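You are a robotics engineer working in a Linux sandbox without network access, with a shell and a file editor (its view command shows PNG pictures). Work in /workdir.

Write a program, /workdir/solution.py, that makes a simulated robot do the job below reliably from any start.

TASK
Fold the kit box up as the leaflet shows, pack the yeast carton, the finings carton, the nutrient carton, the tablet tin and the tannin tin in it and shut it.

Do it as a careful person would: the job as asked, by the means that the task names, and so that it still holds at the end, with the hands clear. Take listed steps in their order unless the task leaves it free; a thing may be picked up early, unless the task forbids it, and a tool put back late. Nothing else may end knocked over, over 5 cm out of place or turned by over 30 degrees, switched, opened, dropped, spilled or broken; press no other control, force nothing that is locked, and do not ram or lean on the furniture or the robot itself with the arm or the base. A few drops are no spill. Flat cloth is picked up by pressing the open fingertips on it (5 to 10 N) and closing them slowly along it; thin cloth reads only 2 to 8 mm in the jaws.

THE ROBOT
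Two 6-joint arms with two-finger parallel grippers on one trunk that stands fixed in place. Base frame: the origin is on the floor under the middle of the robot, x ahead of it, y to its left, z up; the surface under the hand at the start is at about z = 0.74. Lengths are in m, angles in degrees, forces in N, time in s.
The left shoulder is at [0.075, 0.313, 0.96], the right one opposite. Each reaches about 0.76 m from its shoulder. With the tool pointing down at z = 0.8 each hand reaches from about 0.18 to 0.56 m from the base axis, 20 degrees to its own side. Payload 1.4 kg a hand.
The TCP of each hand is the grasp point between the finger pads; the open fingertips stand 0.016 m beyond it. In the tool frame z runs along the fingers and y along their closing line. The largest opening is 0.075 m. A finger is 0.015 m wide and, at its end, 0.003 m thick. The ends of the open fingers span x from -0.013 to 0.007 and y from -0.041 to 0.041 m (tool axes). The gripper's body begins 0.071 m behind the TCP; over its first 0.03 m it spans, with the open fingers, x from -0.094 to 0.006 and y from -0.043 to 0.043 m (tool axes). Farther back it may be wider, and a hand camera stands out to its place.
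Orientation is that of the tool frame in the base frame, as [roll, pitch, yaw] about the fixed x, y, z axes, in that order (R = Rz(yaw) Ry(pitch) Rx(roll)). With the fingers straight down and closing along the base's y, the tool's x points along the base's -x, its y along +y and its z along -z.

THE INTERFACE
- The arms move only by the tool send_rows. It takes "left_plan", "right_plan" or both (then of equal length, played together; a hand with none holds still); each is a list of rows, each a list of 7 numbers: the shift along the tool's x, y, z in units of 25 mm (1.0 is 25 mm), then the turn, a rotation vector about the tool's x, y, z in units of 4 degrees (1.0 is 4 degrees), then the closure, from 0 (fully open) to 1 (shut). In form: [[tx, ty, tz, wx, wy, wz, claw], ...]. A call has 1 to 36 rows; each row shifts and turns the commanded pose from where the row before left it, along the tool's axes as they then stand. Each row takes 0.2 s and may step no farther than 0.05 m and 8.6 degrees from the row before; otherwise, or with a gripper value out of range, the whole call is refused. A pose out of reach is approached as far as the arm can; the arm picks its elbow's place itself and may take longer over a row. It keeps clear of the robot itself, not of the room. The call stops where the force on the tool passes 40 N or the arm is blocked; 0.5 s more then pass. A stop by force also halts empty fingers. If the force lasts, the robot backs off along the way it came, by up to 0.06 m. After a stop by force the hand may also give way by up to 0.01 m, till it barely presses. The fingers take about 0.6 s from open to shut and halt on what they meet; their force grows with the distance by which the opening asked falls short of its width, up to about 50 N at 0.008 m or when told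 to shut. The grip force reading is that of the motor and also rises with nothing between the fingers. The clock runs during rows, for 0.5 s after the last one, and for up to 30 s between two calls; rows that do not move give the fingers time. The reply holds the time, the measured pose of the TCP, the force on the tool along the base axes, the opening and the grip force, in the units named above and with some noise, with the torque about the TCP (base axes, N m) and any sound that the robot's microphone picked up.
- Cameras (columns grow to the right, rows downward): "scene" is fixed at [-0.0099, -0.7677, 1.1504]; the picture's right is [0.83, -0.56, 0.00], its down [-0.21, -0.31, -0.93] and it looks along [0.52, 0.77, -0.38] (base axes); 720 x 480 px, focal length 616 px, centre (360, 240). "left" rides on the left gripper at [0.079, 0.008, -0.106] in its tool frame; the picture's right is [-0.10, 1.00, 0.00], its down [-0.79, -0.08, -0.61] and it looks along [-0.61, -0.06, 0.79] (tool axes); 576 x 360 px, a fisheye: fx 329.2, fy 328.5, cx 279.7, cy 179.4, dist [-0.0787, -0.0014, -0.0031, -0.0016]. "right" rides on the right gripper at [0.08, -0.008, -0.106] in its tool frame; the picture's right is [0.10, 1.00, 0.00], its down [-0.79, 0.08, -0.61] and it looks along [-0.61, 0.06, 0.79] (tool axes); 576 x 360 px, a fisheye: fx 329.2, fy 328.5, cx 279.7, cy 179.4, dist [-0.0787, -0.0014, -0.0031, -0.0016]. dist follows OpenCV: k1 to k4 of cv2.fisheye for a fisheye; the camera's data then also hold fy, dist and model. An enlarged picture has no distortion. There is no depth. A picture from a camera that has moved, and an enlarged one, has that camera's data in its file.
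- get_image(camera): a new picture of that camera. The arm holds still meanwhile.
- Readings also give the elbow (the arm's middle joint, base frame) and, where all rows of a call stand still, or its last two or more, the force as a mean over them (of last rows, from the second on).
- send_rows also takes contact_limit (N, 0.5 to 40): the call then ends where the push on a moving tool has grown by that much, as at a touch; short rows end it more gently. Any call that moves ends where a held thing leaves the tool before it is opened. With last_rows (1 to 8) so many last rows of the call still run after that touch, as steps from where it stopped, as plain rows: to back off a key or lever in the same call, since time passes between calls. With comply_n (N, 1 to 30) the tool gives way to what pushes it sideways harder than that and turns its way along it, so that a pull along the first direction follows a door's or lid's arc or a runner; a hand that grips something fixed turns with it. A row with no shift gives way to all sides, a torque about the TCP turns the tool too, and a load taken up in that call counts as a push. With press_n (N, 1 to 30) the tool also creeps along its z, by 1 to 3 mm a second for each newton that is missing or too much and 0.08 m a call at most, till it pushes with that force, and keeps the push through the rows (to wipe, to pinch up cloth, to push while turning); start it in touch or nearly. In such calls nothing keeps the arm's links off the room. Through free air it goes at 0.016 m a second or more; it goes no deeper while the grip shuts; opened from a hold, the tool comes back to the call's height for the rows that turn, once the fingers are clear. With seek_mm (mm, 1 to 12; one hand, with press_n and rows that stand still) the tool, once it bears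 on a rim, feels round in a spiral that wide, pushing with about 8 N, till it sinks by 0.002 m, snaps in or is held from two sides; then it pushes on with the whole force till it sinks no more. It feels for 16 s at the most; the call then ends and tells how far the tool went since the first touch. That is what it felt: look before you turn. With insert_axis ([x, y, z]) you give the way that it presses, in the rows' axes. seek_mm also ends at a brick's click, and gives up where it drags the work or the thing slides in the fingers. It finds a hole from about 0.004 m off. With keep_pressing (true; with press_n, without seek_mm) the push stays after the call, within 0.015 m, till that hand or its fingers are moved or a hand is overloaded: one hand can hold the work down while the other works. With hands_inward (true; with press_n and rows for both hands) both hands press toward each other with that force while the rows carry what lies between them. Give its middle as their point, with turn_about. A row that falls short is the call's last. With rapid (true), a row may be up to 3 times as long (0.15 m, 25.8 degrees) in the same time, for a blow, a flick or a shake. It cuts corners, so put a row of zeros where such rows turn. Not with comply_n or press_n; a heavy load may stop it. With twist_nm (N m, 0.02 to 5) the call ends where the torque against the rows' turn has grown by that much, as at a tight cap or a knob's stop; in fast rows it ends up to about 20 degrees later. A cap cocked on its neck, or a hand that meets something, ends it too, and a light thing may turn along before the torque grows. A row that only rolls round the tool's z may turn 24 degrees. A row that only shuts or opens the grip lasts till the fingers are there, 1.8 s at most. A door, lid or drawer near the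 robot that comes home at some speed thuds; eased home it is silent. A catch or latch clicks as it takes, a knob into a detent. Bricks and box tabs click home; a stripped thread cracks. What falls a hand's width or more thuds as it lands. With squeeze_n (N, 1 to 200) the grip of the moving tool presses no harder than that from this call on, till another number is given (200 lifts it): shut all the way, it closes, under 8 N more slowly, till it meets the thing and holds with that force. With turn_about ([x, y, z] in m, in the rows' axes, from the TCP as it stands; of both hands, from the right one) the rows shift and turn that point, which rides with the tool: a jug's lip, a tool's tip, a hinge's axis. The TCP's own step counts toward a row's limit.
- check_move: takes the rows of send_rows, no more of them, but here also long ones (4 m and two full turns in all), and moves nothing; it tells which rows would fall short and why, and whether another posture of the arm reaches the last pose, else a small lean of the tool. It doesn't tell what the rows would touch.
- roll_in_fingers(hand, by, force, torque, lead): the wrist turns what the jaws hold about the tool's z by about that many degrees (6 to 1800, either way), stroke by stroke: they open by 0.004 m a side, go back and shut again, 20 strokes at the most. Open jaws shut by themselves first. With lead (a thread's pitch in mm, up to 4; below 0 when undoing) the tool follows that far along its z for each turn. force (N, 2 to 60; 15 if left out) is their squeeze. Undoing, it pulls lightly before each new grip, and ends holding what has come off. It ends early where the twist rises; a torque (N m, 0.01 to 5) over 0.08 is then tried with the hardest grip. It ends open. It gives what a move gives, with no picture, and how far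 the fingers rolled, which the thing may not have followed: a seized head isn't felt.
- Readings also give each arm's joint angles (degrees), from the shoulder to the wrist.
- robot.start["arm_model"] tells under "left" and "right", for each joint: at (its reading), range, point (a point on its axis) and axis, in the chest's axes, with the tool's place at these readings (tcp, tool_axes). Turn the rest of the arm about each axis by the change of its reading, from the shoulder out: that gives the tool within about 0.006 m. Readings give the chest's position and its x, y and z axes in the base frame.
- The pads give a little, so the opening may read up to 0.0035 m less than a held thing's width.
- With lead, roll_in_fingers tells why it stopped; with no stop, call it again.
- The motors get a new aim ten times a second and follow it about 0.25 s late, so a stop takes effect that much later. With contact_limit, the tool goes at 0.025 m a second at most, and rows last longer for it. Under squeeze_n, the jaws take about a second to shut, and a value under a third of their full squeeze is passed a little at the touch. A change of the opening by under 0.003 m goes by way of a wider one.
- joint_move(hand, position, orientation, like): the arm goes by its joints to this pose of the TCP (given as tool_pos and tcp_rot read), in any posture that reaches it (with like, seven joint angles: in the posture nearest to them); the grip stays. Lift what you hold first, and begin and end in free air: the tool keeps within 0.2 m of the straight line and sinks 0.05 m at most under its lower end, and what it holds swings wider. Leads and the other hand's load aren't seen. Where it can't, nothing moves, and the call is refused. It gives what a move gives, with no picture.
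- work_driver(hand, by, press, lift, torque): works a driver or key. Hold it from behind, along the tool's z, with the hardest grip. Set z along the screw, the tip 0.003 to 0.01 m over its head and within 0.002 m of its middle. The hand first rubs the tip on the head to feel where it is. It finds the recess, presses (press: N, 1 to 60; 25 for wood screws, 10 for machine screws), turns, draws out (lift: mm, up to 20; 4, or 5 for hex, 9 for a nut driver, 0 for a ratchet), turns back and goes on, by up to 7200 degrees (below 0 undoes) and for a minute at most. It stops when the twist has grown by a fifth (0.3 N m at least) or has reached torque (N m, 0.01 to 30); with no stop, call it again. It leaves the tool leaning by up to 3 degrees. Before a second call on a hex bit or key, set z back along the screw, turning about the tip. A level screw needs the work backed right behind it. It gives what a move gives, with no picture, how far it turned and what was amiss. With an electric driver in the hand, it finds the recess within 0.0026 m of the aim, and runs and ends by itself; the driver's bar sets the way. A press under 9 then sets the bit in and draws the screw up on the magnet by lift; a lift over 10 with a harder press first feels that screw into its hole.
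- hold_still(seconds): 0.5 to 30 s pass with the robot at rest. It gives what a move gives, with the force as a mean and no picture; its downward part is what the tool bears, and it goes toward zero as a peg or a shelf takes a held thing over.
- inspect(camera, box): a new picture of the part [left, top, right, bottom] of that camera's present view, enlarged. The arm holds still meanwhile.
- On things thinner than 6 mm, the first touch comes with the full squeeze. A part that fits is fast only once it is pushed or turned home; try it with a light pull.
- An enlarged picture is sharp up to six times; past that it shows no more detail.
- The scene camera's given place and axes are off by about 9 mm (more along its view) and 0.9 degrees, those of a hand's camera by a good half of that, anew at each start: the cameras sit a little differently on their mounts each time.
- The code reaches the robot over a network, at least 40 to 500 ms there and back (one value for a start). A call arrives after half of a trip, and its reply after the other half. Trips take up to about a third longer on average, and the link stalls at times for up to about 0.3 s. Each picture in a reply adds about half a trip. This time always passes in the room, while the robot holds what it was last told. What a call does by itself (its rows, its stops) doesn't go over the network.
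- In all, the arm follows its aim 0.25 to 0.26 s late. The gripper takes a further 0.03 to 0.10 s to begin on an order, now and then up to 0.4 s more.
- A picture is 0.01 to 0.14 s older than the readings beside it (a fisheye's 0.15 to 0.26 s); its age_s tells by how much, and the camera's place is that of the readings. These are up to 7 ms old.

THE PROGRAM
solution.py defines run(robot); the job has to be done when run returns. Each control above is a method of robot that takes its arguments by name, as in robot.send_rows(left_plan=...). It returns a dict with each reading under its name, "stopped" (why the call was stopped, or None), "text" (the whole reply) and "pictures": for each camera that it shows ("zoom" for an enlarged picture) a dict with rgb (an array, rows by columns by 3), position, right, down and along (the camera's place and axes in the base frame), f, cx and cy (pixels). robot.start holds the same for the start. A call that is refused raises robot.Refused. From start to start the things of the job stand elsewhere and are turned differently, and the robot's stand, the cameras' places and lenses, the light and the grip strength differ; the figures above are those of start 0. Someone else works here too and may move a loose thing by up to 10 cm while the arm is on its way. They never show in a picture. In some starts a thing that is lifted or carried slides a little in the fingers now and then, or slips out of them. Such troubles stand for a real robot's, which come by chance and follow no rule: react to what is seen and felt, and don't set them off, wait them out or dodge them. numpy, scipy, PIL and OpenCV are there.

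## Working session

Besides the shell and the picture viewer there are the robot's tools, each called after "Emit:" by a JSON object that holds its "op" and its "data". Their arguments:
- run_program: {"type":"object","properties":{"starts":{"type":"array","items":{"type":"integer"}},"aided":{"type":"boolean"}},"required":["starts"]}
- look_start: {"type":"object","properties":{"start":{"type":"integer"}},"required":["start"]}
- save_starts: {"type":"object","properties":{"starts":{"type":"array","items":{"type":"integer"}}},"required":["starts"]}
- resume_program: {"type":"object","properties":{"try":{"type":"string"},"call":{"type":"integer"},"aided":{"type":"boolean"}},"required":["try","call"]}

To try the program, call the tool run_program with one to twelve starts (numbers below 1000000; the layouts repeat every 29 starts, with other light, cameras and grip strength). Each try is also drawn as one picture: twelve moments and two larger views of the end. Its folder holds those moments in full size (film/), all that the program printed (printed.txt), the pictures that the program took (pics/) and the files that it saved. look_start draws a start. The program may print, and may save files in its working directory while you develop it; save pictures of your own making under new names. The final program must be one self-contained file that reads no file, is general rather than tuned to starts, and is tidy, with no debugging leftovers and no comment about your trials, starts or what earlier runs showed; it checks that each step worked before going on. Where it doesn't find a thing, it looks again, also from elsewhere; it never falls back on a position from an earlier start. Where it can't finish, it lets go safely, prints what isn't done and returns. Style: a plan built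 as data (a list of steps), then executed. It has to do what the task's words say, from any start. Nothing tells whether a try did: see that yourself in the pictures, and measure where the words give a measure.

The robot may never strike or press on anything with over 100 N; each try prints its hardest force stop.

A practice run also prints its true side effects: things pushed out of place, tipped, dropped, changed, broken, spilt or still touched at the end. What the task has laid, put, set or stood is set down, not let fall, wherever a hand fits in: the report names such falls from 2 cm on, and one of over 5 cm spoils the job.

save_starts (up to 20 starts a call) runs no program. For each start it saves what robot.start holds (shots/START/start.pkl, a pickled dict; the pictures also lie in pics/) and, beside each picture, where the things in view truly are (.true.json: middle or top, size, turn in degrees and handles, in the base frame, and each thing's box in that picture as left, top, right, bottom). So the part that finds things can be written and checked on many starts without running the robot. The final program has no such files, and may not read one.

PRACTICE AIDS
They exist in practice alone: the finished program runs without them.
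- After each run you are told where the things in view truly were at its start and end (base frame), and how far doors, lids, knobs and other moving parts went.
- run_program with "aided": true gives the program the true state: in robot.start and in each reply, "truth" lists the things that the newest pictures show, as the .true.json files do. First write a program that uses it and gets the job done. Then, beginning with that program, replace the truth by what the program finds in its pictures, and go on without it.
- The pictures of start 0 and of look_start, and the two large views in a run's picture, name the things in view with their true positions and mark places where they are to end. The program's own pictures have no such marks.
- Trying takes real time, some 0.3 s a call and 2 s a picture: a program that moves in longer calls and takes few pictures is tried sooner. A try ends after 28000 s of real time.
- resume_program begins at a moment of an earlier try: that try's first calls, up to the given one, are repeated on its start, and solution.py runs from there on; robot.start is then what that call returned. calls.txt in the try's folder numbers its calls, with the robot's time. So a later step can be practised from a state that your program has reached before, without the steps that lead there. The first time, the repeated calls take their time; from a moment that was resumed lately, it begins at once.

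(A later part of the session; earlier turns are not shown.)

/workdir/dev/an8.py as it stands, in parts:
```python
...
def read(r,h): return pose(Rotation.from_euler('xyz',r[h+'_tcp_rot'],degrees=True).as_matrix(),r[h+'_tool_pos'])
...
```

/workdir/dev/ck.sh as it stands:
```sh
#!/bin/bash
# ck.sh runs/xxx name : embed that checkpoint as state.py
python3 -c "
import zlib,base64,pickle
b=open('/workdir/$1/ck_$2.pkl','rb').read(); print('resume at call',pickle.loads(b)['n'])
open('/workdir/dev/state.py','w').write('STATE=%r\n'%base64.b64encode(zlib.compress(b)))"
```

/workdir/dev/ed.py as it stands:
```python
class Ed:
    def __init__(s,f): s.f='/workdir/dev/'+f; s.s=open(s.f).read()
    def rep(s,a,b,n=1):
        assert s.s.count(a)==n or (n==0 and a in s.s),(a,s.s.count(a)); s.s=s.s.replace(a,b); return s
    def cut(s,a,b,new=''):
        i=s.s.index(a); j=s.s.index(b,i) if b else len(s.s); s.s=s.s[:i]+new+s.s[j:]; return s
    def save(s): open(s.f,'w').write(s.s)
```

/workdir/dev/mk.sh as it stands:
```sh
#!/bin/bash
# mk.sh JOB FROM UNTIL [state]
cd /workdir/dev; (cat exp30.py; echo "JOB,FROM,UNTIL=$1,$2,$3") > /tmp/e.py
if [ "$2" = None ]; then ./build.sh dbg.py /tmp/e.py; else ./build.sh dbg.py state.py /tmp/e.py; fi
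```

```bash
cd /workdir/dev; cat scan.py; cat dbg.py; cat arms.py
```

```text
# ---------------------------------------------------------------- the table and what stands on it
def log_colours(picture, blur=0.6):
    return np.log(cv2.GaussianBlur(picture['rgb'].astype(np.float32), (0, 0), blur) + 4)


def in_view(pixels):
    """Whether a hand's camera sees these pixels, past its own open fingers."""
    u, v = np.abs(pixels[..., 0] - 280), pixels[..., 1]
    return (u < 270) & (v > 3) & (v < 255) & ((v < 110) | (u < 70) | (u > 0.75 * v + 30))


def card_colour(views, box):
    """The flat card's log colour in each view."""
    spots = apply(box.frame(), [(x, y, CARD) for x in np.linspace(-0.09, 0.09, 9) for y in np.linspace(-0.15, 0.28, 20)])
    pixels = [project(picture, apply(inv(camera), spots)) for picture, camera in views]
    return [np.median(sample(log_colours(picture), seen[in_view(seen)][None])[0], 0) for (picture, _), seen in zip(views, pixels)]


def mosaic(views, box):
    """Per cell of the table: the median warmth, and the step in brightness away from the robot."""
    points, layers = np.dstack([GRID, np.full(GRID.shape[:2], box.table)]), []
    for (picture, camera), card in zip(views, card_colour(views, box)):
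        pixels = project(picture, apply(inv(camera), points))
        colour = sample(log_colours(picture, 1.0), pixels) - card
        layer = np.dstack([colour[..., 0] - colour[..., 2], np.abs(gaussian_filter1d(colour.mean(2), 1, 0, order=1))])
        layers.append(np.ma.array(layer, mask=np.repeat(~in_view(pixels)[..., None], 2, 2)))
    return np.ma.median(np.ma.array(layers), 0).filled(0).astype(np.float32).transpose(2, 0, 1)


def best_fit(image, inside, outside, yaws, allowed, table):
    """The frame in which the image is highest within one rectangle (x0, x1, y0, y1) and lowest in the rest of another."""
    offsets, found = np.stack(np.meshgrid(*[np.arange(-56, 57) * CELL] * 2, indexing='ij'), -1), []
    for yaw in yaws:
        x, y = np.moveaxis(offsets @ turn(UP, yaw)[:2, :2], -1, 0)
        within, around = (np.clip(np.min([x - a, b - x, y - c, d - y], 0) / CELL + 0.5, 0, 1) for a, b, c, d in (inside, outside))
        around = around - within
        score = cv2.filter2D(image, -1, np.float32(within / within.sum() - around / max(around.sum(), 1)))
        at = np.unravel_index(np.where(allowed, score, -np.inf).argmax(), score.shape)
        found.append((score[at], yaw, *GRID[at]))
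    _, yaw, x, y = max(found)
    return pose(turn(UP, yaw), [x, y, table])


def scan_room(room, views, box):
    """Find the table's near edge, the tray and the leaflet, in pictures that show the flat blank."""
    warmth, step = mosaic(views, box)
    x, y, centre = GRID[..., 0], GRID[..., 1], box.frame()[:3, 3]
    near = footprint(box)[:, 0].min()
    lines = np.percentile(cv2.dilate(step, np.ones((3, 1), np.uint8))[:, np.abs(y[0] + 0.1) < 0.45], 20, axis=1)
    edges = x[(lines > 0.035) & (lines >= np.roll(lines, 1)) & (x[:, 0] < near + 0.02), 0]
    edge = edges[-1] if len(edges) else near - 0.02
    tray = best_fit(np.float32((warmth < -0.42) | (warmth > 0.35)), (-0.1, 0.1, -0.115, 0.115), (-0.125, 0.125, -0.14, 0.14),
                    range(-90, 90, 4), (x > edge + 0.06) & (np.abs(y) < 0.55), box.table)
    paper = np.float32((warmth < -0.24) & (Slab(tray, [-0.11, -0.125, -1], [0.11, 0.125, 1]).distance(np.dstack([GRID, x])) > 0))
    leaflet = best_fit(paper, (0, 0.035, -0.21, 0.21), (-0.035, 0.035, -0.25, 0.25), range(-45, 46, 2), x > centre[0] + 0.08, box.table)
    room.table, room.edge = box.table, edge
    room.things = {'tray': Slab(tray, [-0.1, -0.115, 0], [0.1, 0.115, 0.028]),
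                   'leaflet foot': Slab(leaflet, [-0.004, -0.225, 0], [0.2, 0.225, 0.01]),
                   'leaflet': Slab(leaflet @ pose(turn([0, 1, 0], 35)), [0, -0.225, 0], [0.01, 0.225, 0.32]),
                   'beyond': Slab(pose(position=(0, 0, box.table)), [0, -2, 0], [1, -0.74, 0.3])}
    room.map()


import numpy as np, pickle, time, base64, zlib, sys
np.set_printoptions(precision=1,suppress=True,linewidth=200)
SHORT={'left side':'side-','right side':'side+','left front ear':'front ear-','right front ear':'front ear+','left back ear':'back ear-','right back ear':'back ear+','front wall':'front','wall top':'top','inner wall':'inner','back wall':'back','lid':'lid','lid flap':'flap','left lid wing':'wing-','right lid wing':'wing+'}
class Log:
    def __init__(self, robot):
        self.r=robot; self.start=robot.start; self.Refused=robot.Refused; self.items=[]; self.note={}; self.extra={}; self.mover=None; self.box=None; self.shown={}; self.job=None; self.locates=[]; self.npics=0; self.t0=time.time()
        self.items.append(('start',{},self.strip(robot.start),{})); self.truth=robot.start.get('truth',[]); self.n=0; self.last=robot.start
    def strip(self,r):
        o={k:v for k,v in r.items() if k!='pictures'}
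        o['pictures']={c:{k:v for k,v in p.items() if k!='rgb'} for c,p in r.get('pictures',{}).items()}
        return o
    def __getattr__(self,n):
        f=getattr(self.r,n)
        def g(**kw):
            r=f(**kw); self.n+=1; self.npics+=len(r.get('pictures',{}))
            note=dict(self.note)
            if self.mover: note['arms']={s:dict(aim=a.aim.copy(),goal=a.goal.copy(),lean=a.lean.copy(),errors=a.errors.copy(),state=a.state(),camera=a.camera(),tool=a.tool(),opening=a.opening) for s,a in self.mover.arms.items()}
            if self.box: note['box']=(self.box.place.copy(),self.box.table,dict(self.box.angles))
            self.items.append((n,kw,self.strip(r),note))
            if 'truth' in r: self.truth=list({t['name']:t for t in self.truth+r['truth']}.values())
            if n=='send_rows': self.last=r
            self.trace(n,kw,r)
            if r.get('stopped') and 'left the tool' not in r['stopped']: print('  STOP',self.n,r['stopped'].split(';')[0].replace('(the readings are from after the stop)','').replace('stopped in ',''))
            return r
        return g
    def trace(self,n,kw,r):
        f=sys._getframe(2); names=[]
        while f and len(names)<2:
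            if f.f_code.co_name not in ('send','follow','line','g','<lambda>','<listcomp>','swing'): names.append(f.f_code.co_name)
            f=f.f_back
        t=f"{self.n} {names[0][:9]}"
        if n not in ('send_rows',): t+=' '+n
        if self.mover and self.box and self.truth and 'gauge' in self.extra:
            b=self.truebox(); T=self.extra['gauge']@pose(rot([0,0,b[2]]),[b[0],b[1],self.box.table])
            for s,a in self.mover.arms.items():
                if s+'_plan' in kw:
                    a.take(r); tl=inv(T)@a.tool(); p=apply(tl,[0,0,TIP])*1000; g=apply(inv(T)@self.mover.here(a).tool,[0,0,TIP])*1000; F=a.force@T[:3,:3]
                    t+=f" {s[0].upper()}({p[0]:.0f},{p[1]:.0f},{p[2]:.0f}) m({p[0]-g[0]:.0f},{p[1]-g[1]:.0f},{p[2]-g[2]:.0f}) z({np.degrees(np.arcsin(tl[0,2])):.0f},{np.degrees(np.arcsin(tl[1,2])):.0f}) F({F[0]:.0f},{F[1]:.0f},{F[2]:.0f}) o{a.opening*1000:.1f} g{r[s+'_finger_force']:.0f}"
        if self.truth:
            now=self.true(); old=self.shown
            for k in list(now)+[k for k in old if k not in now]:
                v=now.get(k,0); o=old.get(k,0)
                if (k=='box' and (o==0 or np.abs(np.array(v)-o).max()>1.1)) or (k!='box' and abs(v-o)>1.4):
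                    t+=' '+k.replace('front ear','fe').replace('back ear','be')+'='+(f'{v:.0f}' if k!='box' else ','.join(f'{c:.0f}' for c in v)); old[k]=v
            self.shown=old
        for l in r.get('text','').split('\n'):
            if any(w in l for w in ('sound','hear','click','thud')): t+=' ['+l[:60]+']'
        if r.get('stopped'): t+=' STOP '+r['stopped'][11:50]
        open('trace.txt','a').write(t+'\n')
    def say(self,*a):
        t=' '.join(f'{x:.2f}' if isinstance(x,float) else np.array2string(x,precision=2) if isinstance(x,np.ndarray) else str(x) for x in a).replace("'",''); open('trace.txt','a').write('# '+t+'\n')
    def true(self):
        o={}
        for t in self.truth:
            if t['name']=='kit box': o['box']=(*[round(c*1000) for c in t['centre']],t['yaw'],t['tilt'])
            elif t['name'][8:] in SHORT and abs(t['now'])>0.25: o[SHORT[t['name'][8:]]]=round(t['now'],1)
        return o
    def save(self):
        pickle.dump(self.items,open('log.pkl','wb')); pickle.dump(self.locates,open('locates.pkl','wb'))
    def checkpoint(self,name,quiet=False,**extra):
        self.extra.update(extra)
        d=dict(arms={s:{k:v for k,v in a.__dict__.items() if k!='chain'} for s,a in self.mover.arms.items()},box=dict(self.box.__dict__),n=self.n,truth=self.truth,extra={**getattr(self,'extra',{}),**extra},start={k:v for k,v in self.items[0][2].items()})
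        if self.job and self.job.room.table: r=self.job.room; d['room']=dict(table=r.table,edge=r.edge,things={k:(v.frame,v.low,v.high) for k,v in r.things.items()})
        pickle.dump(d,open(f'ck_{name}.pkl','wb'))
        if not quiet: print('CHECKPOINT',name,'call',self.n)
    def restore(self):
        d=pickle.loads(zlib.decompress(base64.b64decode(STATE))); self.items[0]=('start',{},d['start'],{})
        self.start=d['start']; mv=Mover(self); self.mover=mv; self.n=d['n']
        for s,a in mv.arms.items(): a.__dict__.update(d['arms'][s])
        self.box=Box(0,0,0,0); self.box.__dict__.update(d['box']); self.extra=d['extra']; box=self.box
        self.truth=list({t['name']:t for t in d['start'].get('truth',[])+d.get('truth',[])+self.truth}.values())
        self.roomstate=d.get('room')
        return mv,self.box
    def zoom(self,centre,half=0.09):
        p=self.items[0][2]['pictures']['scene']; c=apply(inv(read_camera(p)),centre); u,v=project(p,c); h=p['f']*half/c[2]
        return self.inspect(camera='scene',box=[int(max(0,u-1.5*h)),int(max(0,v-h)),int(min(720,u+1.5*h)),int(min(480,v+h))])
    def usetruth(self):
        for t in self.truth:
            if t['name'][8:] in SHORT: self.box.angles[SHORT[t['name'][8:]]]=t['now']
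    def rep(self,tag,side='right'):
        a=self.mover.arms[side]; t=apply(inv(self.box.frame())@a.tool(),[0,0,TIP]); g=apply(inv(self.box.frame())@self.mover.here(a).tool,[0,0,TIP])
        print(self.n,tag,'tip',t*1000,'miss',(t-g)*1000,'F',a.force@self.box.frame()[:3,:3],'o',round(a.opening*1000,1),self.last.get(side+'_finger_force'),str(self.true()).replace("'",''),[l for l in self.last.get('text','').split('\n') if 'sound' in l or 'hear' in l or 'click' in l] or '')
    def ang(self,name):
        return [t['now'] for t in self.truth if SHORT.get(t['name'][8:])==name][0] if any(SHORT.get(t['name'][8:])==name for t in self.truth) else 0.0
    def truebox(self):
        t=[t for t in self.truth if t['name']=='kit box'][0]; return np.array([*t['centre'][:2],np.radians(t['yaw'])])
    def sync(self):
        """box pose and angles from the truth, in the calibrated frame"""
        t=self.truebox(); T=pose(rot([0,0,t[2]]),[t[0],t[1],self.box.table])
        if 'gauge' not in self.extra: self.extra['gauge']=self.box.frame()@inv(T)
        T=self.extra['gauge']@T; self.box.place=np.array([T[0,3],T[1,3],np.arctan2(T[1,0],T[0,0])]); self.usetruth()
        return self.box.frame()

class Aided(Job):
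    """the tracker, watched by the truth (if there is any)"""
    def sight(self, arm, hinges, earlier):
        s=Job.sight(self,arm,hinges,earlier); r=self.robot
        self.rec['views'].append(dict(n=r.n,pic=r.npics,side=arm.side,camera=s.camera,lens=arm.lens,card=arm.card,blockers=self.cloud(self.other(arm))[0],opening=arm.opening)); return s
    def locate(self, arm, expected={}):
        r=self.robot; box=self.box; rec=self.rec=dict(before=(box.place.copy(),dict(box.angles)),expected=dict(expected),fixed=set(box.fixed),table=box.table,views=[],caller=sys._getframe(1).f_code.co_name)
        if r.r.__class__.__name__=='Mock': box.angles.update(expected); box.angles.update({k:np.float64(v) for k,v in box.angles.items()}); self.sight(arm,list(expected),[]); return
        Job.locate(self,arm,expected); mine=rec['fit']=(box.place.copy(),dict(box.angles))
        if r.truth:
            r.sync(); rec['true']=(box.place.copy(),dict(box.angles),r.true()['box'][-1]); dp=mine[0]-box.place; dp[2]=(dp[2]+np.pi)%(2*np.pi)-np.pi
            da={h:mine[1][h]-box.angles[h] for h in HINGES}; da['top']+=da.pop('inner'); da={h:round(v) for h,v in da.items() if abs(v)>4 and h not in box.fixed}
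            gross=np.hypot(*dp[:2])>.012 or abs(dp[2])>.08 or any(abs(v)>20 for v in da.values())
            r.say('GROSS' if gross else 'err',np.round(dp*[1000,1000,57.3]).astype(int),da or '')
            if gross: print('GROSS',r.n,rec['caller'],np.round(dp*[1000,1000,57.3]),da)
            else: box.place=mine[0].copy(); box.angles.update(mine[1])
        else: r.say('box',np.round(box.place*[1000,1000,57.3]).astype(int),{h:round(v) for h,v in box.angles.items() if abs(v)>3})
        r.locates.append(rec); r.checkpoint(str(r.n),quiet=True)
    def hold_down(self,hold,force,above=0.012):
        if self.robot.r.__class__.__name__!='Mock': return Job.hold_down(self,hold,force,above)
        self.travel(hold.arm,hold.ways[-1]); self.mover.follow(hold.arm,[Way(hold.ways[-1].tool,0.0,[0,0,-force])]); return True
    def true_room(self, edge=None):
        from scipy.ndimage import distance_transform_edt
        T={t['name']:t for t in self.robot.truth}; G=self.robot.extra['gauge']; P=np.dstack([GRID,np.full(GRID.shape[:2],.74)])
        free=GRID[...,0]>edge; self.room.edge=edge; self.room.table=self.box.table
        goods=[t for n,t in T.items() if 'carton' in n or ' tin' in n]; yaw=np.radians(goods[0]['yaw']); R=rot([0,0,yaw]); C=np.array([t['centre'] for t in goods])@R; c=(C.min(0)+C.max(0))/2@R.T
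        self.room.things['tray']=Slab(G@pose(R,[c[0],c[1],.74]),[-.1,-.115,0],[.1,.115,.028])
        if 'kit box leaflet' in T:
            l=T['kit box leaflet']; F=G@pose(rot([0,0,np.radians(l['yaw']+90)]),[*l['centre'][:2],.74])
            self.room.things['leaflet foot']=Slab(F,[-.1,-.23,0],[.1,.23,.01]); self.room.things['leaflet']=Slab(F@pose(turn([0,1,0],35),[-.095,0,0]),[0,-.23,0],[.01,.23,.32])
        for s in self.room.things.values(): free&=s.distance(P)>0.001
        self.room.free=distance_transform_edt(free)*CELL


# ---------------------------------------------------------------- arms
TIP = 0.016            # the fingertips' ends lie this far beyond the TCP
FULL_OPENING = 0.075
MOST_LEAD = 0.115      # an aim farther than this from the hand counts as a blocked arm
FLEX = np.radians([0.02, 0.055, 0.03, 0.25, 0.2, 0.0])      # what the joints give, unseen by the motors, for each N m
LINK_MASS = (0.0, 1.2, 0.9, 0.45, 0.4, 0.8)


def read_pose(reply, side):
    rotation = Rotation.from_euler('xyz', reply[side + '_tcp_rot'], degrees=True).as_matrix()
    return pose(rotation, reply[side + '_tool_pos'])


def read_camera(picture):
    axes = np.array([picture['right'], picture['down'], picture['along']], float).T
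    return pose(Rotation.from_matrix(axes).as_matrix(), picture['position'])


def hand(tip, along, camera_side):
    """Tool pose with the fingertips' middle at tip, fingers pointing along, camera toward camera_side."""
    z = unit(along)
    x = unit(np.asarray(camera_side, float) - z * np.dot(camera_side, z))
    return pose(np.array([x, np.cross(z, x), z]).T, np.asarray(tip, float) - TIP * z)


class Way:
    """One row's goal: true tool pose, opening, and the force (base axes) to bear with at a point of the tool."""

    def __init__(self, tool, opening, force=(0, 0, 0), at=(0, 0, TIP)):
        self.tool, self.opening, self.force, self.at = tool, opening, np.array(force, float), np.array(at, float)


class Arm:
    """One arm with its errors: motor readings, joint friction and the camera's seat."""

    def __init__(self, side, start):
        self.side = side
        self.chain = Chain(start['arm_model'][side], pose(np.array(start['chest axes']).T, start['chest position']))
        self.read = self.chain.zero.copy()
        self.aim = self.read.copy()
        self.lean = np.zeros(6)          # the way each joint last moved
        self.friction = np.radians([[0.4, 1.25, 0.75, 1.1, 1.0, 0.75], [0.45, 1.3, 1.4, 1.0, 0.85, 0.85]])
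        self.softness = 1 / np.array([80.0, 80.0, 80.0, 10.0, 10.0, 10.0])
        self.bearing = np.zeros(6)       # how far the aim lies beyond the goal, to bear on something
        self.errors = np.zeros(24)       # joint offsets, sag, play, camera shift, camera turn
        self.seat = inv(read_pose(start, side)) @ read_camera(start['pictures'][side])
        self.lens = {key: value for key, value in start['pictures'][side].items() if key != 'rgb'}
        self.card = None                 # the card's log colour in the hand's camera
        self.take(start)
        self.goal = self.read.copy()
        self.asked = self.opening

    def take(self, reply):
        if self.side + '_tool_pos' not in reply:
            return
        seed = np.radians(reply[self.side + '_joint angles'])[self.chain.used]
        self.read = self.chain.solve(read_pose(reply, self.side), seed, -0.1)[0]
        self.opening, self.grip = reply[self.side + '_opening'], reply[self.side + '_finger_force']
        self.force = np.array(reply.get(self.side + '_mean force', reply[self.side + '_ft_force']))

    def gravity(self, q):
        tool, points, axes = self.chain.frames(q)
        centres = [points[1], (points[1] + points[2]) / 2, (points[2] + points[3]) / 2, points[4], points[5],
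                   apply(tool, [-0.04, 0, -0.09])]
        levers = np.array(centres)[None] - points[:, None]
        moments = np.cross(levers, [0, 0, -9.81]) * (np.triu(np.ones((6, 6))) * LINK_MASS)[..., None]
        return np.einsum('jk,jk->j', axes, moments.sum(1))

    def state(self):
        return self.read.copy(), self.gravity(self.read) - (0, 6.5, 4.8, 0, 0, 0), self.lean.copy()

    @staticmethod
    def correction(state, errors):
        _, load, lean = state
        return errors[:6] + errors[6:12] * load + errors[12:18] * lean

    def mount(self, errors=None):
        errors = self.errors if errors is None else errors
        return pose(self.seat[:3, :3] @ rot(errors[21:24]), self.seat[:3, 3] + errors[18:21])

    def joints(self, state=None, errors=None):
        if state is None:
            return self.joints(self.state()) - self.flex()
        return state[0] + self.correction(state, self.errors if errors is None else errors)

    def flex(self):
        return FLEX * (self.aim - self.read - self.drag()) / self.softness

    def tool(self, state=None, errors=None):
        return self.chain.forward(self.joints(state, errors))

    def camera(self, state=None, errors=None):
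        return self.tool(state, errors) @ self.mount(errors)

    def goal_joints(self):
        return self.joints((self.goal, *self.state()[1:]))

    def solve(self, tool, seed=None, margin=0.03):
        """True joint angles for a true tool pose, and how far they miss it."""
        offset = self.errors[:6]
        chain = self.chain
        low, high = chain.low, chain.high
        chain.low, chain.high = low + offset, high + offset
        out = chain.solve(tool, self.joints() if seed is None else seed, margin)
        chain.low, chain.high = low, high
        return out

    def drag(self):
        return np.where(self.lean > 0, self.friction[0], self.friction[1]) * self.lean

    def aims(self, ways):
        """Motor aims that take the true tool along the ways, friction and contact force allowed for."""
        q, out = self.goal_joints(), []
        for way in ways:
            q, _ = self.solve(way.tool, q)
            load = self.gravity(q) - (0, 6.5, 4.8, 0, 0, 0)
            step = q - self.correction((q, load, self.lean), self.errors) - self.goal
            self.lean = np.clip(self.lean + step / np.radians(0.12), -1, 1)
            self.goal = q - self.correction((q, load, self.lean), self.errors)
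            tool, jac = self.chain.jacobian(q)
            torque = jac.T @ np.r_[way.force, np.cross(tool[:3, :3] @ way.at, way.force)]
            self.bearing = (self.softness + FLEX) * torque
            self.bearing *= min(1.0, MOST_LEAD / (np.linalg.norm(jac[:3] @ (self.bearing + self.drag())) + 1e-9))
            out.append((self.goal + self.drag() + self.bearing, way.opening))
        return out

    def rebase(self, way):
        """Take this way as the present goal; the joints rest, so their friction is as it was."""
        lean = self.lean
        self.aims([way])
        self.lean = lean

    def row(self, aim, opening):
        step = inv(self.chain.forward(self.aim)) @ self.chain.forward(aim)
        self.aim, self.asked = aim, opening
        closure = float(np.clip(1 - opening / FULL_OPENING, 0, 1))
        return [*map(float, step[:3, 3] / 0.025), *map(float, np.degrees(rotvec(step[:3, :3])) / 4), closure]

    def learn_friction(self, moved):
        """After a move in free air: how far each joint that moved stayed behind its aim."""
        for j in np.flatnonzero((np.abs(moved) > np.radians(0.3)) & (moved * self.lean > 0) & (np.abs(self.lean) > 0.99)):
            lag = np.clip((self.aim[j] - self.read[j]) * self.lean[j], 0, np.radians(2.6))
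            self.friction[int(self.lean[j] < 0), j] += 0.7 * (lag - self.friction[int(self.lean[j] < 0), j])


def between(a, b, step=0.02, angle=5.0):
    """Ways from a (left out) to b."""
    distance, turned = gap(a.tool, b.tool)
    count = max(1, int(np.ceil(max(distance / step, turned / angle, abs(a.opening - b.opening) / 0.02))))
    shift = pose(position=(0, 0, TIP))
    return [Way(blend(a.tool @ shift, b.tool @ shift, s) @ inv(shift), a.opening + (b.opening - a.opening) * s,
                a.force + (b.force - a.force) * s, a.at + (b.at - a.at) * s)
            for s in np.arange(1, count + 1) / count]


class Mover:
    """Sends rows to the robot and keeps the arms' state."""

    def __init__(self, robot):
        self.robot = robot
        self.arms = {side: Arm(side, robot.start) for side in ('left', 'right')}
        self.clicks = 0

    @staticmethod
    def short_steps(steps):
        """Split steps, each {arm: (motor aim, opening)}, so that no row is too long."""
        out, last, waiting = [], {arm: arm.aim for arm in steps[0]}, steps[::-1]
        while waiting:
            step = waiting.pop()
            gaps = [gap(arm.chain.forward(last[arm]), arm.chain.forward(aim)) for arm, (aim, _) in step.items()]
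            parts = int(np.ceil(np.max(np.array(gaps) / (0.044, 7.8))))
            if parts > 1:
                waiting += [{arm: (last[arm] + (aim - last[arm]) * share, opening) for arm, (aim, opening) in step.items()}
                            for share in np.arange(parts, 0, -1) / parts]
            else:
                out.append(step)
                last = {arm: aim for arm, (aim, _) in step.items()}
        return out

    def play(self, steps, **options):
        reply = self.robot.send_rows(**{arm.side + '_plan': [arm.row(*step[arm]) for step in steps] for arm in steps[0]}, **options)
        self.clicks += sum(line.count('click') for line in reply['text'].split('\n') if line.startswith('heard'))
        for arm in self.arms.values():
            arm.take(reply)
        return reply

    def send(self, aims, **options):
        """aims: {arm: [(motor aim, opening)]}.  Returns why the robot stopped, or None.

        Card that yields to the jaws is reported as a lost hold, so the rows go on after such a stop.
        """
        count = max(len(v) for v in aims.values())
        steps = self.short_steps([{arm: v[min(k, len(v) - 1)] for arm, v in aims.items()} for k in range(count)])
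        idle = {arm: (arm.aim, arm.asked) for arm in self.arms.values() if arm not in aims}
        holding, lapses = {arm: idle.pop(arm) for arm in list(idle) if arm.bearing.any()}, 0
        while steps:
            reply = self.play(steps[:36], **options)
            trouble = reply['stopped'] or ('out of reach' if 'out of reach' in reply['text'] else None)
            if not trouble:
                steps = steps[36:]
            elif 'left the tool' in trouble and lapses < 4:
                row, lapses = int(re.search(r'row (\d+)', trouble + ' row 1').group(1)), lapses + 1
                self.resume(holding)
                steps = self.short_steps([{**idle, **step} for step in steps[row - 1:] + steps[-1:]])
            else:
                holding = {arm: aim for arm, aim in holding.items() if arm.side not in trouble}
                for arm in self.arms.values() if reply['stopped'] else aims:
                    if arm not in holding:
                        self.reseat(arm, reply)
                if reply['stopped']:
                    self.resume(holding)
                return trouble
        return None

    def resume(self, holding):
        """A stop takes both arms' aims back to where they stand; an arm that held the work down gets its own again, bit by bit."""
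        stopped = True
        for _ in range(8):
            for arm in self.arms.values() if stopped else ():
                arm.aim = arm.read.copy()
            if all(arm.aim is aim for arm, (aim, _) in holding.items()):
                break
            stopped = self.play(self.short_steps([holding])[:1] * 2)['stopped']

    def reseat(self, arm, reply):
        """After a move was cut short, make the arm's present pose its aim again."""
        side = arm.side
        if not reply['stopped']:
            try:
                arm.take(self.robot.joint_move(hand=side, position=reply[side + '_tool_pos'],
                                               orientation=reply[side + '_tcp_rot'], like=reply[side + '_joint angles']))
            except self.robot.Refused:
                return
        arm.aim, arm.goal = arm.read.copy(), arm.read.copy()
        arm.lean, arm.bearing = np.zeros((2, 6))

    def follow(self, arm, ways, rest=1, free=False, **options):
        before, aims = arm.read.copy(), arm.aims(ways)
        stopped = self.send({arm: aims + aims[-1:] * rest}, **options)
        if free and not stopped:
            arm.learn_friction(arm.read - before)
        return stopped

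    def here(self, arm):
        return Way(arm.chain.forward(arm.goal_joints()), arm.asked)

    def line(self, arm, way, step=0.02, angle=5.0, **options):
        return self.follow(arm, between(self.here(arm), way, step, angle), **options)

    def swing(self, arm, q, opening):
        """Free move by the joints to true joint angles q."""
        start = arm.goal_joints()
        distance, turned = gap(arm.chain.forward(start), arm.chain.forward(q))
        count = int(max(np.abs(q - start).max() / np.radians(6), distance / 0.03, turned / 7)) + 1
        shares = np.r_[np.arange(1, count) / count, 1 - 0.35 / count, 1.0]
        return self.follow(arm, [Way(arm.chain.forward(start + (q - start) * s), opening) for s in shares], free=True)

    def trim(self, arm, within=0.001, rounds=2):
        """Nudge the joints that rest off their goal, till the fingertips are where they were sent."""
        for _ in range(rounds):
            miss, before = arm.goal - arm.read, arm.read.copy()
            _, jac = arm.chain.jacobian(arm.read)
            if np.linalg.norm(jac[:3] @ miss) < within and np.abs(miss).max() < np.radians(0.7):
                return
            off = np.abs(miss) * np.maximum(np.linalg.norm(jac[:3], axis=0), 0.08) > within / 2
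            onward = off & (miss * arm.lean > 0) & (np.abs(arm.lean) > 0.99)
            arm.lean = np.where(off, np.sign(miss), arm.lean)
            aim = np.where(onward, arm.aim + miss, np.where(off, arm.goal + 0.9 * arm.drag(), arm.aim))
            self.send({arm: [(aim, arm.asked)] * 2})
            arm.learn_friction((arm.read - before) * off * 3)
```

```bash
cd /workdir/dev; n=$(./ck.sh runs/074_start19 s0|awk '{print $4}'); ./mk.sh Aided 1 14; (time STOPS=1 timeout 500 python3 mock.py runs/074_start19 $n) 2>&1 | tail -12
```

```text
  STOP 555 row 1 (right hand): the arm was blocked
  STOP 600 row 1 (right hand): the arm was blocked
  STOP 644 row 1 (right hand): the arm was blocked
  STOP 689 row 1 (right hand): the arm was blocked
  STOP 733 row 1 (right hand): the arm was blocked
1:209 2:232 3:245 4:259 5:280 6:308 7:513 8:526 9:541 10:598 11:646 12:685 13:730
real 76 cpu 76 clock 371.1
mock calls 514

real	1m16.389s
user	1m14.296s
sys	0m2.227s
```

```bash
cd /workdir/dev; cp steps.py steps_v13.py; cp scan.py scan_v13.py
python3 - <<'E'
from ed import Ed
e=Ed('scan.py')
e.rep("edge = edges[-1] if len(edges) else near - 0.02","edge = np.clip(edges[-1], near - 0.07, near + 0.005) if len(edges) else near - 0.02")
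e.save()
E
./mk.sh Aided None None; tail -3 /workdir/solution.py; python3 -c "import ast;ast.parse(open('/workdir/solution.py').read())"
```

```text
    finally:
        print(*out); print('real',round(time.time()-robot.t0),'cpu',round(time.process_time()),'clock',robot.last.get('clock')); robot.save()
JOB,FROM,UNTIL=Aided,None,None
```

Emit:
{"op": "run_program", "data": {"starts": [21,22,23,24,25,26,27,28,16,20,3,10], "aided": true}}

```text
start 21: the program ran to its end; ended at 2485 s after 1039 calls; force stops 0; side effects: none; picture: runs/075_start21/film.png
truly, at the start (base frame, m): kit box middle [0.428, -0.21, 0.741], turned 175.0 degrees; yeast carton middle [0.526, 0.257, 0.754], turned -9.0 degrees; kit box inside top [0.427, -0.212, 0.743], turned 175.0 degrees; finings carton middle [0.556, 0.179, 0.755], turned -9.0 degrees; nutrient carton middle [0.503, 0.115, 0.755], turned -9.0 degrees; tablet tin middle [0.619, 0.242, 0.755], turned -9.0 degrees; tannin tin middle [0.596, 0.1, 0.755], turned -9.0 degrees; kit box right front ear middle [0.312, -0.092, 0.741], turned to -0.0 degrees (shut 90.0, open 0.0); kit box right side middle [0.302, -0.199, 0.741], turned to -0.0 degrees (shut 90.0, open 0.0); kit box front wall middle [0.437, -0.104, 0.741], turned to -0.0 degrees (shut 90.0, open 0.0); kit box wall top middle [0.44, -0.077, 0.741], turned to -0.0 degrees (shut 90.0, open 0.0); kit box inner wall middle [0.442, -0.049, 0.741], turned to -0.0 degrees (shut 90.0, open 0.0); kit box right back ear middle [0.292, -0.304, 0.741], turned to 0.0 degrees (shut 90.0, open 0.0); kit box back wall middle [0.418, -0.316, 0.741], turned to -0.0 degrees (shut 90.0, open 0.0); kit box left front ear middle [0.563, -0.115, 0.741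], turned to -0.0 degrees (shut 90.0, open 0.0); kit box left side middle [0.553, -0.222, 0.741], turned to 0.0 degrees (shut 90.0, open 0.0)
truly, at the end (base frame, m): kit box middle [0.436, -0.064, 0.741], turned 173.0 degrees; kit box inside top [0.436, -0.066, 0.743], turned 173.0 degrees; kit box right back ear middle [0.354, -0.133, 0.766], turned to 89.6 degrees (shut 90.0, open 0.0); kit box back wall middle [0.427, -0.146, 0.766], turned to 87.6 degrees (shut 90.0, open 0.0)
truly, parts that move: kit box right front ear turns from 90 (shut) to 0 (open) degrees: -0 at the start, -0.2 to 138.8 on the way, 89.6 at the end; kit box right side turns from 90 (shut) to 0 (open) degrees: -0 at the start, -0 to 133.9 on the way, 89.7 at the end; kit box front wall turns from 90 (shut) to 0 (open) degrees: -0 at the start, -0.2 to 90.6 on the way, 89.4 at the end; kit box wall top turns from 90 (shut) to 0 (open) degrees: -0 at the start, -0 to 113.7 on the way, 90.3 at the end; kit box inner wall turns from 90 (shut) to 0 (open) degrees: -0 at the start, -1.1 to 109.9 on the way, 88.9 at the end; kit box right back ear turns from 90 (shut) to 0 (open) degrees: 0 at the start, -0.2 to 172 on the way, 89.6 at the end; kit box back wall turns from 90 (shut) to 0 (open) degrees: -0 at the start, -1 to 91.1 on the way, 87.6 at the end; kit box left front ear turns from 90 (shut) to 0 (open) degrees: -0 at the start, -9.9 to 142.3 on the way, 89.6 at the end
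blank True 3 [ 438. -206.] 176 (428, -210, 741, 175.0, 0)
room 57 edge 0.239 [(array([0.6, 0.2]), -10), (array([ 0.7, -0.2]), -3)]
  STOP 68 row 12 (right hand): the arm was blocked (hand on something outside)
  STOP 97 row 7 (right hand): the arm was blocked (hand on something outside)
  STOP 99 row 7 (right hand): the arm was blocked (hand on something outside)
0:191 1:206 2:235 3:249 4:280 5:329 6:351 7:506 8:520 9:535 10:628 11:696 12:735 13:784 14:809 15:832 16:869 17:894 18:937 19:963 20:1038
real 2358 cpu 240 clock 2485.3

start 22: the program ran to its end; ended at 1195 s after 439 calls; force stops 0; side effects: none; picture: runs/075_start22/film.png
truly, at the start (base frame, m): kit box middle [0.404, -0.102, 0.741], turned 178.0 degrees; yeast carton middle [0.41, 0.209, 0.754], turned 152.0 degrees; kit box inside top [0.404, -0.104, 0.743], turned 178.0 degrees; finings carton middle [0.406, 0.292, 0.755], turned 152.0 degrees; nutrient carton middle [0.477, 0.336, 0.755], turned 152.0 degrees; tablet tin middle [0.327, 0.253, 0.755], turned 152.0 degrees; tannin tin middle [0.394, 0.38, 0.755], turned 152.0 degrees; kit box right front ear middle [0.283, 0.01, 0.741], turned to -0.0 degrees (shut 90.0, open 0.0); kit box right side middle [0.278, -0.097, 0.741], turned to 0.0 degrees (shut 90.0, open 0.0); kit box front wall middle [0.409, 0.004, 0.741], turned to -0.0 degrees (shut 90.0, open 0.0); kit box wall top middle [0.41, 0.032, 0.741], turned to -0.0 degrees (shut 90.0, open 0.0); kit box inner wall middle [0.411, 0.059, 0.741], turned to -0.0 degrees (shut 90.0, open 0.0); kit box right back ear middle [0.274, -0.203, 0.741], turned to 0.0 degrees (shut 90.0, open 0.0); goods tray middle [0.406, 0.292, 0.746], turned 152.0 degrees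; kit box back wall middle [0.4, -0.208, 0.741], turned to -0.0 degrees (shut 90.0, open 0.0); kit box left front ear middle [0.535, 0.0, 0.741], turned to -0.0 degrees (shut 90.0, open 0.0)
truly, at the end (base frame, m): kit box middle [0.425, -0.08, 0.741], turned 166.0 degrees; yeast carton middle [0.41, 0.209, 0.754], turned 152.0 degrees; kit box inside top [0.424, -0.082, 0.743], turned 166.0 degrees; finings carton middle [0.406, 0.292, 0.755], turned 152.0 degrees; nutrient carton middle [0.477, 0.336, 0.755], turned 152.0 degrees; tablet tin middle [0.327, 0.253, 0.755], turned 152.0 degrees; tannin tin middle [0.394, 0.38, 0.755], turned 152.0 degrees; kit box lid flap middle [0.352, -0.375, 0.742], turned to 0.0 degrees (shut 90.0, open 0.0); goods tray middle [0.406, 0.292, 0.746], turned 152.0 degrees; kit box lid middle [0.375, -0.282, 0.741], turned to -0.0 degrees (shut 90.0, open 0.0); kit box right lid wing middle [0.262, -0.257, 0.742], turned to 0.1 degrees (shut 90.0, open 0.0); kit box left lid wing middle [0.486, -0.312, 0.742], turned to 0.1 degrees (shut 90.0, open 0.0); kit box right back ear middle [0.302, -0.153, 0.771], turned to 35.7 degrees (shut 90.0, open 0.0); kit box back wall middle [0.399, -0.184, 0.741], turned to 0.0 degrees (shut 90.0, open 0.0); kit box left back ear middle [0.485, -0.183, 0.773], turned to 76.3 degrees (shut 90.0, open 0.0)
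truly, parts that move: kit box right front ear turns from 90 (shut) to 0 (open) degrees: -0 at the start, -1.1 to 129.2 on the way, 67.2 at the end; kit box right side turns from 90 (shut) to 0 (open) degrees: 0 at the start, 0 to 133.1 on the way, 56.1 at the end; kit box front wall turns from 90 (shut) to 0 (open) degrees: -0 at the start, -0 to 1.7 on the way, 0.4 at the end; kit box wall top turns from 90 (shut) to 0 (open) degrees: -0 at the start, -0.1 to 0.1 on the way, 0.1 at the end; kit box inner wall turns from 90 (shut) to 0 (open) degrees: -0 at the start, -0 to -0 on the way, -0 at the end; kit box right back ear turns from 90 (shut) to 0 (open) degrees: 0 at the start, -1.1 to 99.4 on the way, 35.7 at the end; kit box back wall turns from 90 (shut) to 0 (open) degrees: -0 at the start, -1.8 to 1.1 on the way, 0 at the end; kit box left front ear turns from 90 (shut) to 0 (open) degrees: -0 at the start, -3.8 to 139.1 on the way, 73.7 at the end
blank True 3 [ 408. -104.] 176 (404, -102, 741, 178.0, 0)
room 57 edge 0.168 [(array([0.4, 0.3]), -30), (array([ 0.6, -0.1]), -9)]
FAILED 4 turn an ear in ['back ear+', 62] {'box': (425, -80, 741, 166.0, 0), 'front ear+': 67.2, 'side+': 56.1, 'front': 0.4, 'back ear+': 35.7, 'front ear-': 73.7, 'back ear-': 76.3, 'side-': 72.8}
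0:272 1:287 2:316 3:332 4:438
real 1104 cpu 86 clock 1195.0

start 23: the program ran to its end; ended at 2251 s after 1022 calls; force stops 0; side effects: none; picture: runs/075_start23/film.png
truly, at the start (base frame, m): kit box middle [0.397, -0.278, 0.741], turned 149.0 degrees; yeast carton middle [0.296, 0.172, 0.754], turned -6.0 degrees; kit box inside top [0.396, -0.28, 0.743], turned 149.0 degrees; finings carton middle [0.33, 0.096, 0.755], turned -6.0 degrees; nutrient carton middle [0.282, 0.028, 0.755], turned -6.0 degrees; tablet tin middle [0.389, 0.162, 0.755], turned -6.0 degrees; tannin tin middle [0.375, 0.019, 0.755], turned -6.0 degrees; kit box right side middle [0.289, -0.213, 0.741], turned to 0.0 degrees (shut 90.0, open 0.0); kit box front wall middle [0.452, -0.188, 0.741], turned to -0.0 degrees (shut 90.0, open 0.0); kit box right front ear middle [0.345, -0.121, 0.741], turned to -0.0 degrees (shut 90.0, open 0.0); kit box back wall middle [0.342, -0.369, 0.741], turned to -0.0 degrees (shut 90.0, open 0.0); kit box wall top middle [0.467, -0.164, 0.741], turned to -0.0 degrees (shut 90.0, open 0.0); kit box right back ear middle [0.235, -0.303, 0.741], turned to 0.0 degrees (shut 90.0, open 0.0); kit box inner wall middle [0.481, -0.14, 0.741], turned to -0.0 degrees (shut 90.0, open 0.0); kit box left side middle [0.505, -0.344, 0.741], turned to 0.0 degrees (shut 90.0, open 0.0); kit box left front ear middle [0.561, -0.252, 0.741], turned to -0.0 degrees (shut 90.0, open 0.0)
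truly, at the end (base frame, m): kit box middle [0.342, -0.132, 0.741], turned -180.0 degrees; yeast carton middle [0.304, -0.103, 0.753], turned 0.0 degrees; kit box inside top [0.342, -0.134, 0.743], turned -180.0 degrees; finings carton middle [0.375, -0.108, 0.754], turned 0.0 degrees; nutrient carton middle [0.336, -0.165, 0.754], turned -91.0 degrees; tablet tin middle [0.391, 0.163, 0.755], turned -6.0 degrees; tannin tin middle [0.377, 0.019, 0.755], turned -6.0 degrees; kit box lid flap middle [0.342, -0.382, 0.881], turned to 33.9 degrees (shut 90.0, open 0.0); kit box lid middle [0.342, -0.314, 0.817], turned to -0.3 degrees (shut 90.0, open 0.0); kit box right lid wing middle [0.246, -0.306, 0.834], turned to 92.9 degrees (shut 90.0, open 0.0); kit box left lid wing middle [0.445, -0.306, 0.833], turned to 71.3 degrees (shut 90.0, open 0.0); kit box back wall middle [0.342, -0.233, 0.756], turned to 37.0 degrees (shut 90.0, open 0.0); kit box right back ear middle [0.267, -0.209, 0.767], turned to 93.8 degrees (shut 90.0, open 0.0); kit box left back ear middle [0.416, -0.208, 0.767], turned to 93.7 degrees (shut 90.0, open 0.0); kit box right side middle [0.24, -0.132, 0.766], turned to 88.7 degrees (shut 90.0, open 0.0); kit box left side middle [0.444, -0.132, 0.766], turned to 88.7 degrees (shut 90.0, open 0.0)
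truly, parts that move: kit box right side turns from 90 (shut) to 0 (open) degrees: 0 at the start, 0 to 138.7 on the way, 88.7 at the end; kit box front wall turns from 90 (shut) to 0 (open) degrees: -0 at the start, -0.2 to 92.1 on the way, 89.5 at the end; kit box right front ear turns from 90 (shut) to 0 (open) degrees: -0 at the start, -5.9 to 143 on the way, 89.6 at the end; kit box back wall turns from 90 (shut) to 0 (open) degrees: -0 at the start, -1.3 to 90.7 on the way, 37 at the end; kit box wall top turns from 90 (shut) to 0 (open) degrees: -0 at the start, -0.3 to 95.3 on the way, 79.2 at the end; kit box right back ear turns from 90 (shut) to 0 (open) degrees: 0 at the start, -6 to 172 on the way, 93.8 at the end; kit box inner wall turns from 90 (shut) to 0 (open) degrees: -0 at the start, -0 to 110.4 on the way, 99.9 at the end; kit box left side turns from 90 (shut) to 0 (open) degrees: 0 at the start, 0 to 140.8 on the way, 88.7 at the end
blank True 3 [ 402. -272.] 148 (397, -278, 741, 149.0, 0)
room 57 edge 0.107 [(array([0.3, 0.1]), -6), (array([ 0.6, -0.3]), 17)]
  STOP 485 row 6 (left hand): the arm was blocked (hand on something outside)
  STOP 488 row 7 (left hand): the arm was blocked (hand on something outside)
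FAILED 16 pack the nutrient carton ['nutrient carton'] {'box': (342, -132, 741, -180.0, 0), 'side+': 88.7, 'front': 89.5, 'front ear+': 89.6, 'back': 37.0, 'top': 79.2, 'back ear+': 93.8, 'inner': 99.9, 'side-': 88.7, 'front ear-': 89.6, 'wing+': 92.9, 'lid': -0.3, 'flap': 33.9, 'back ear-': 93.7, 'wing-': 71.3}
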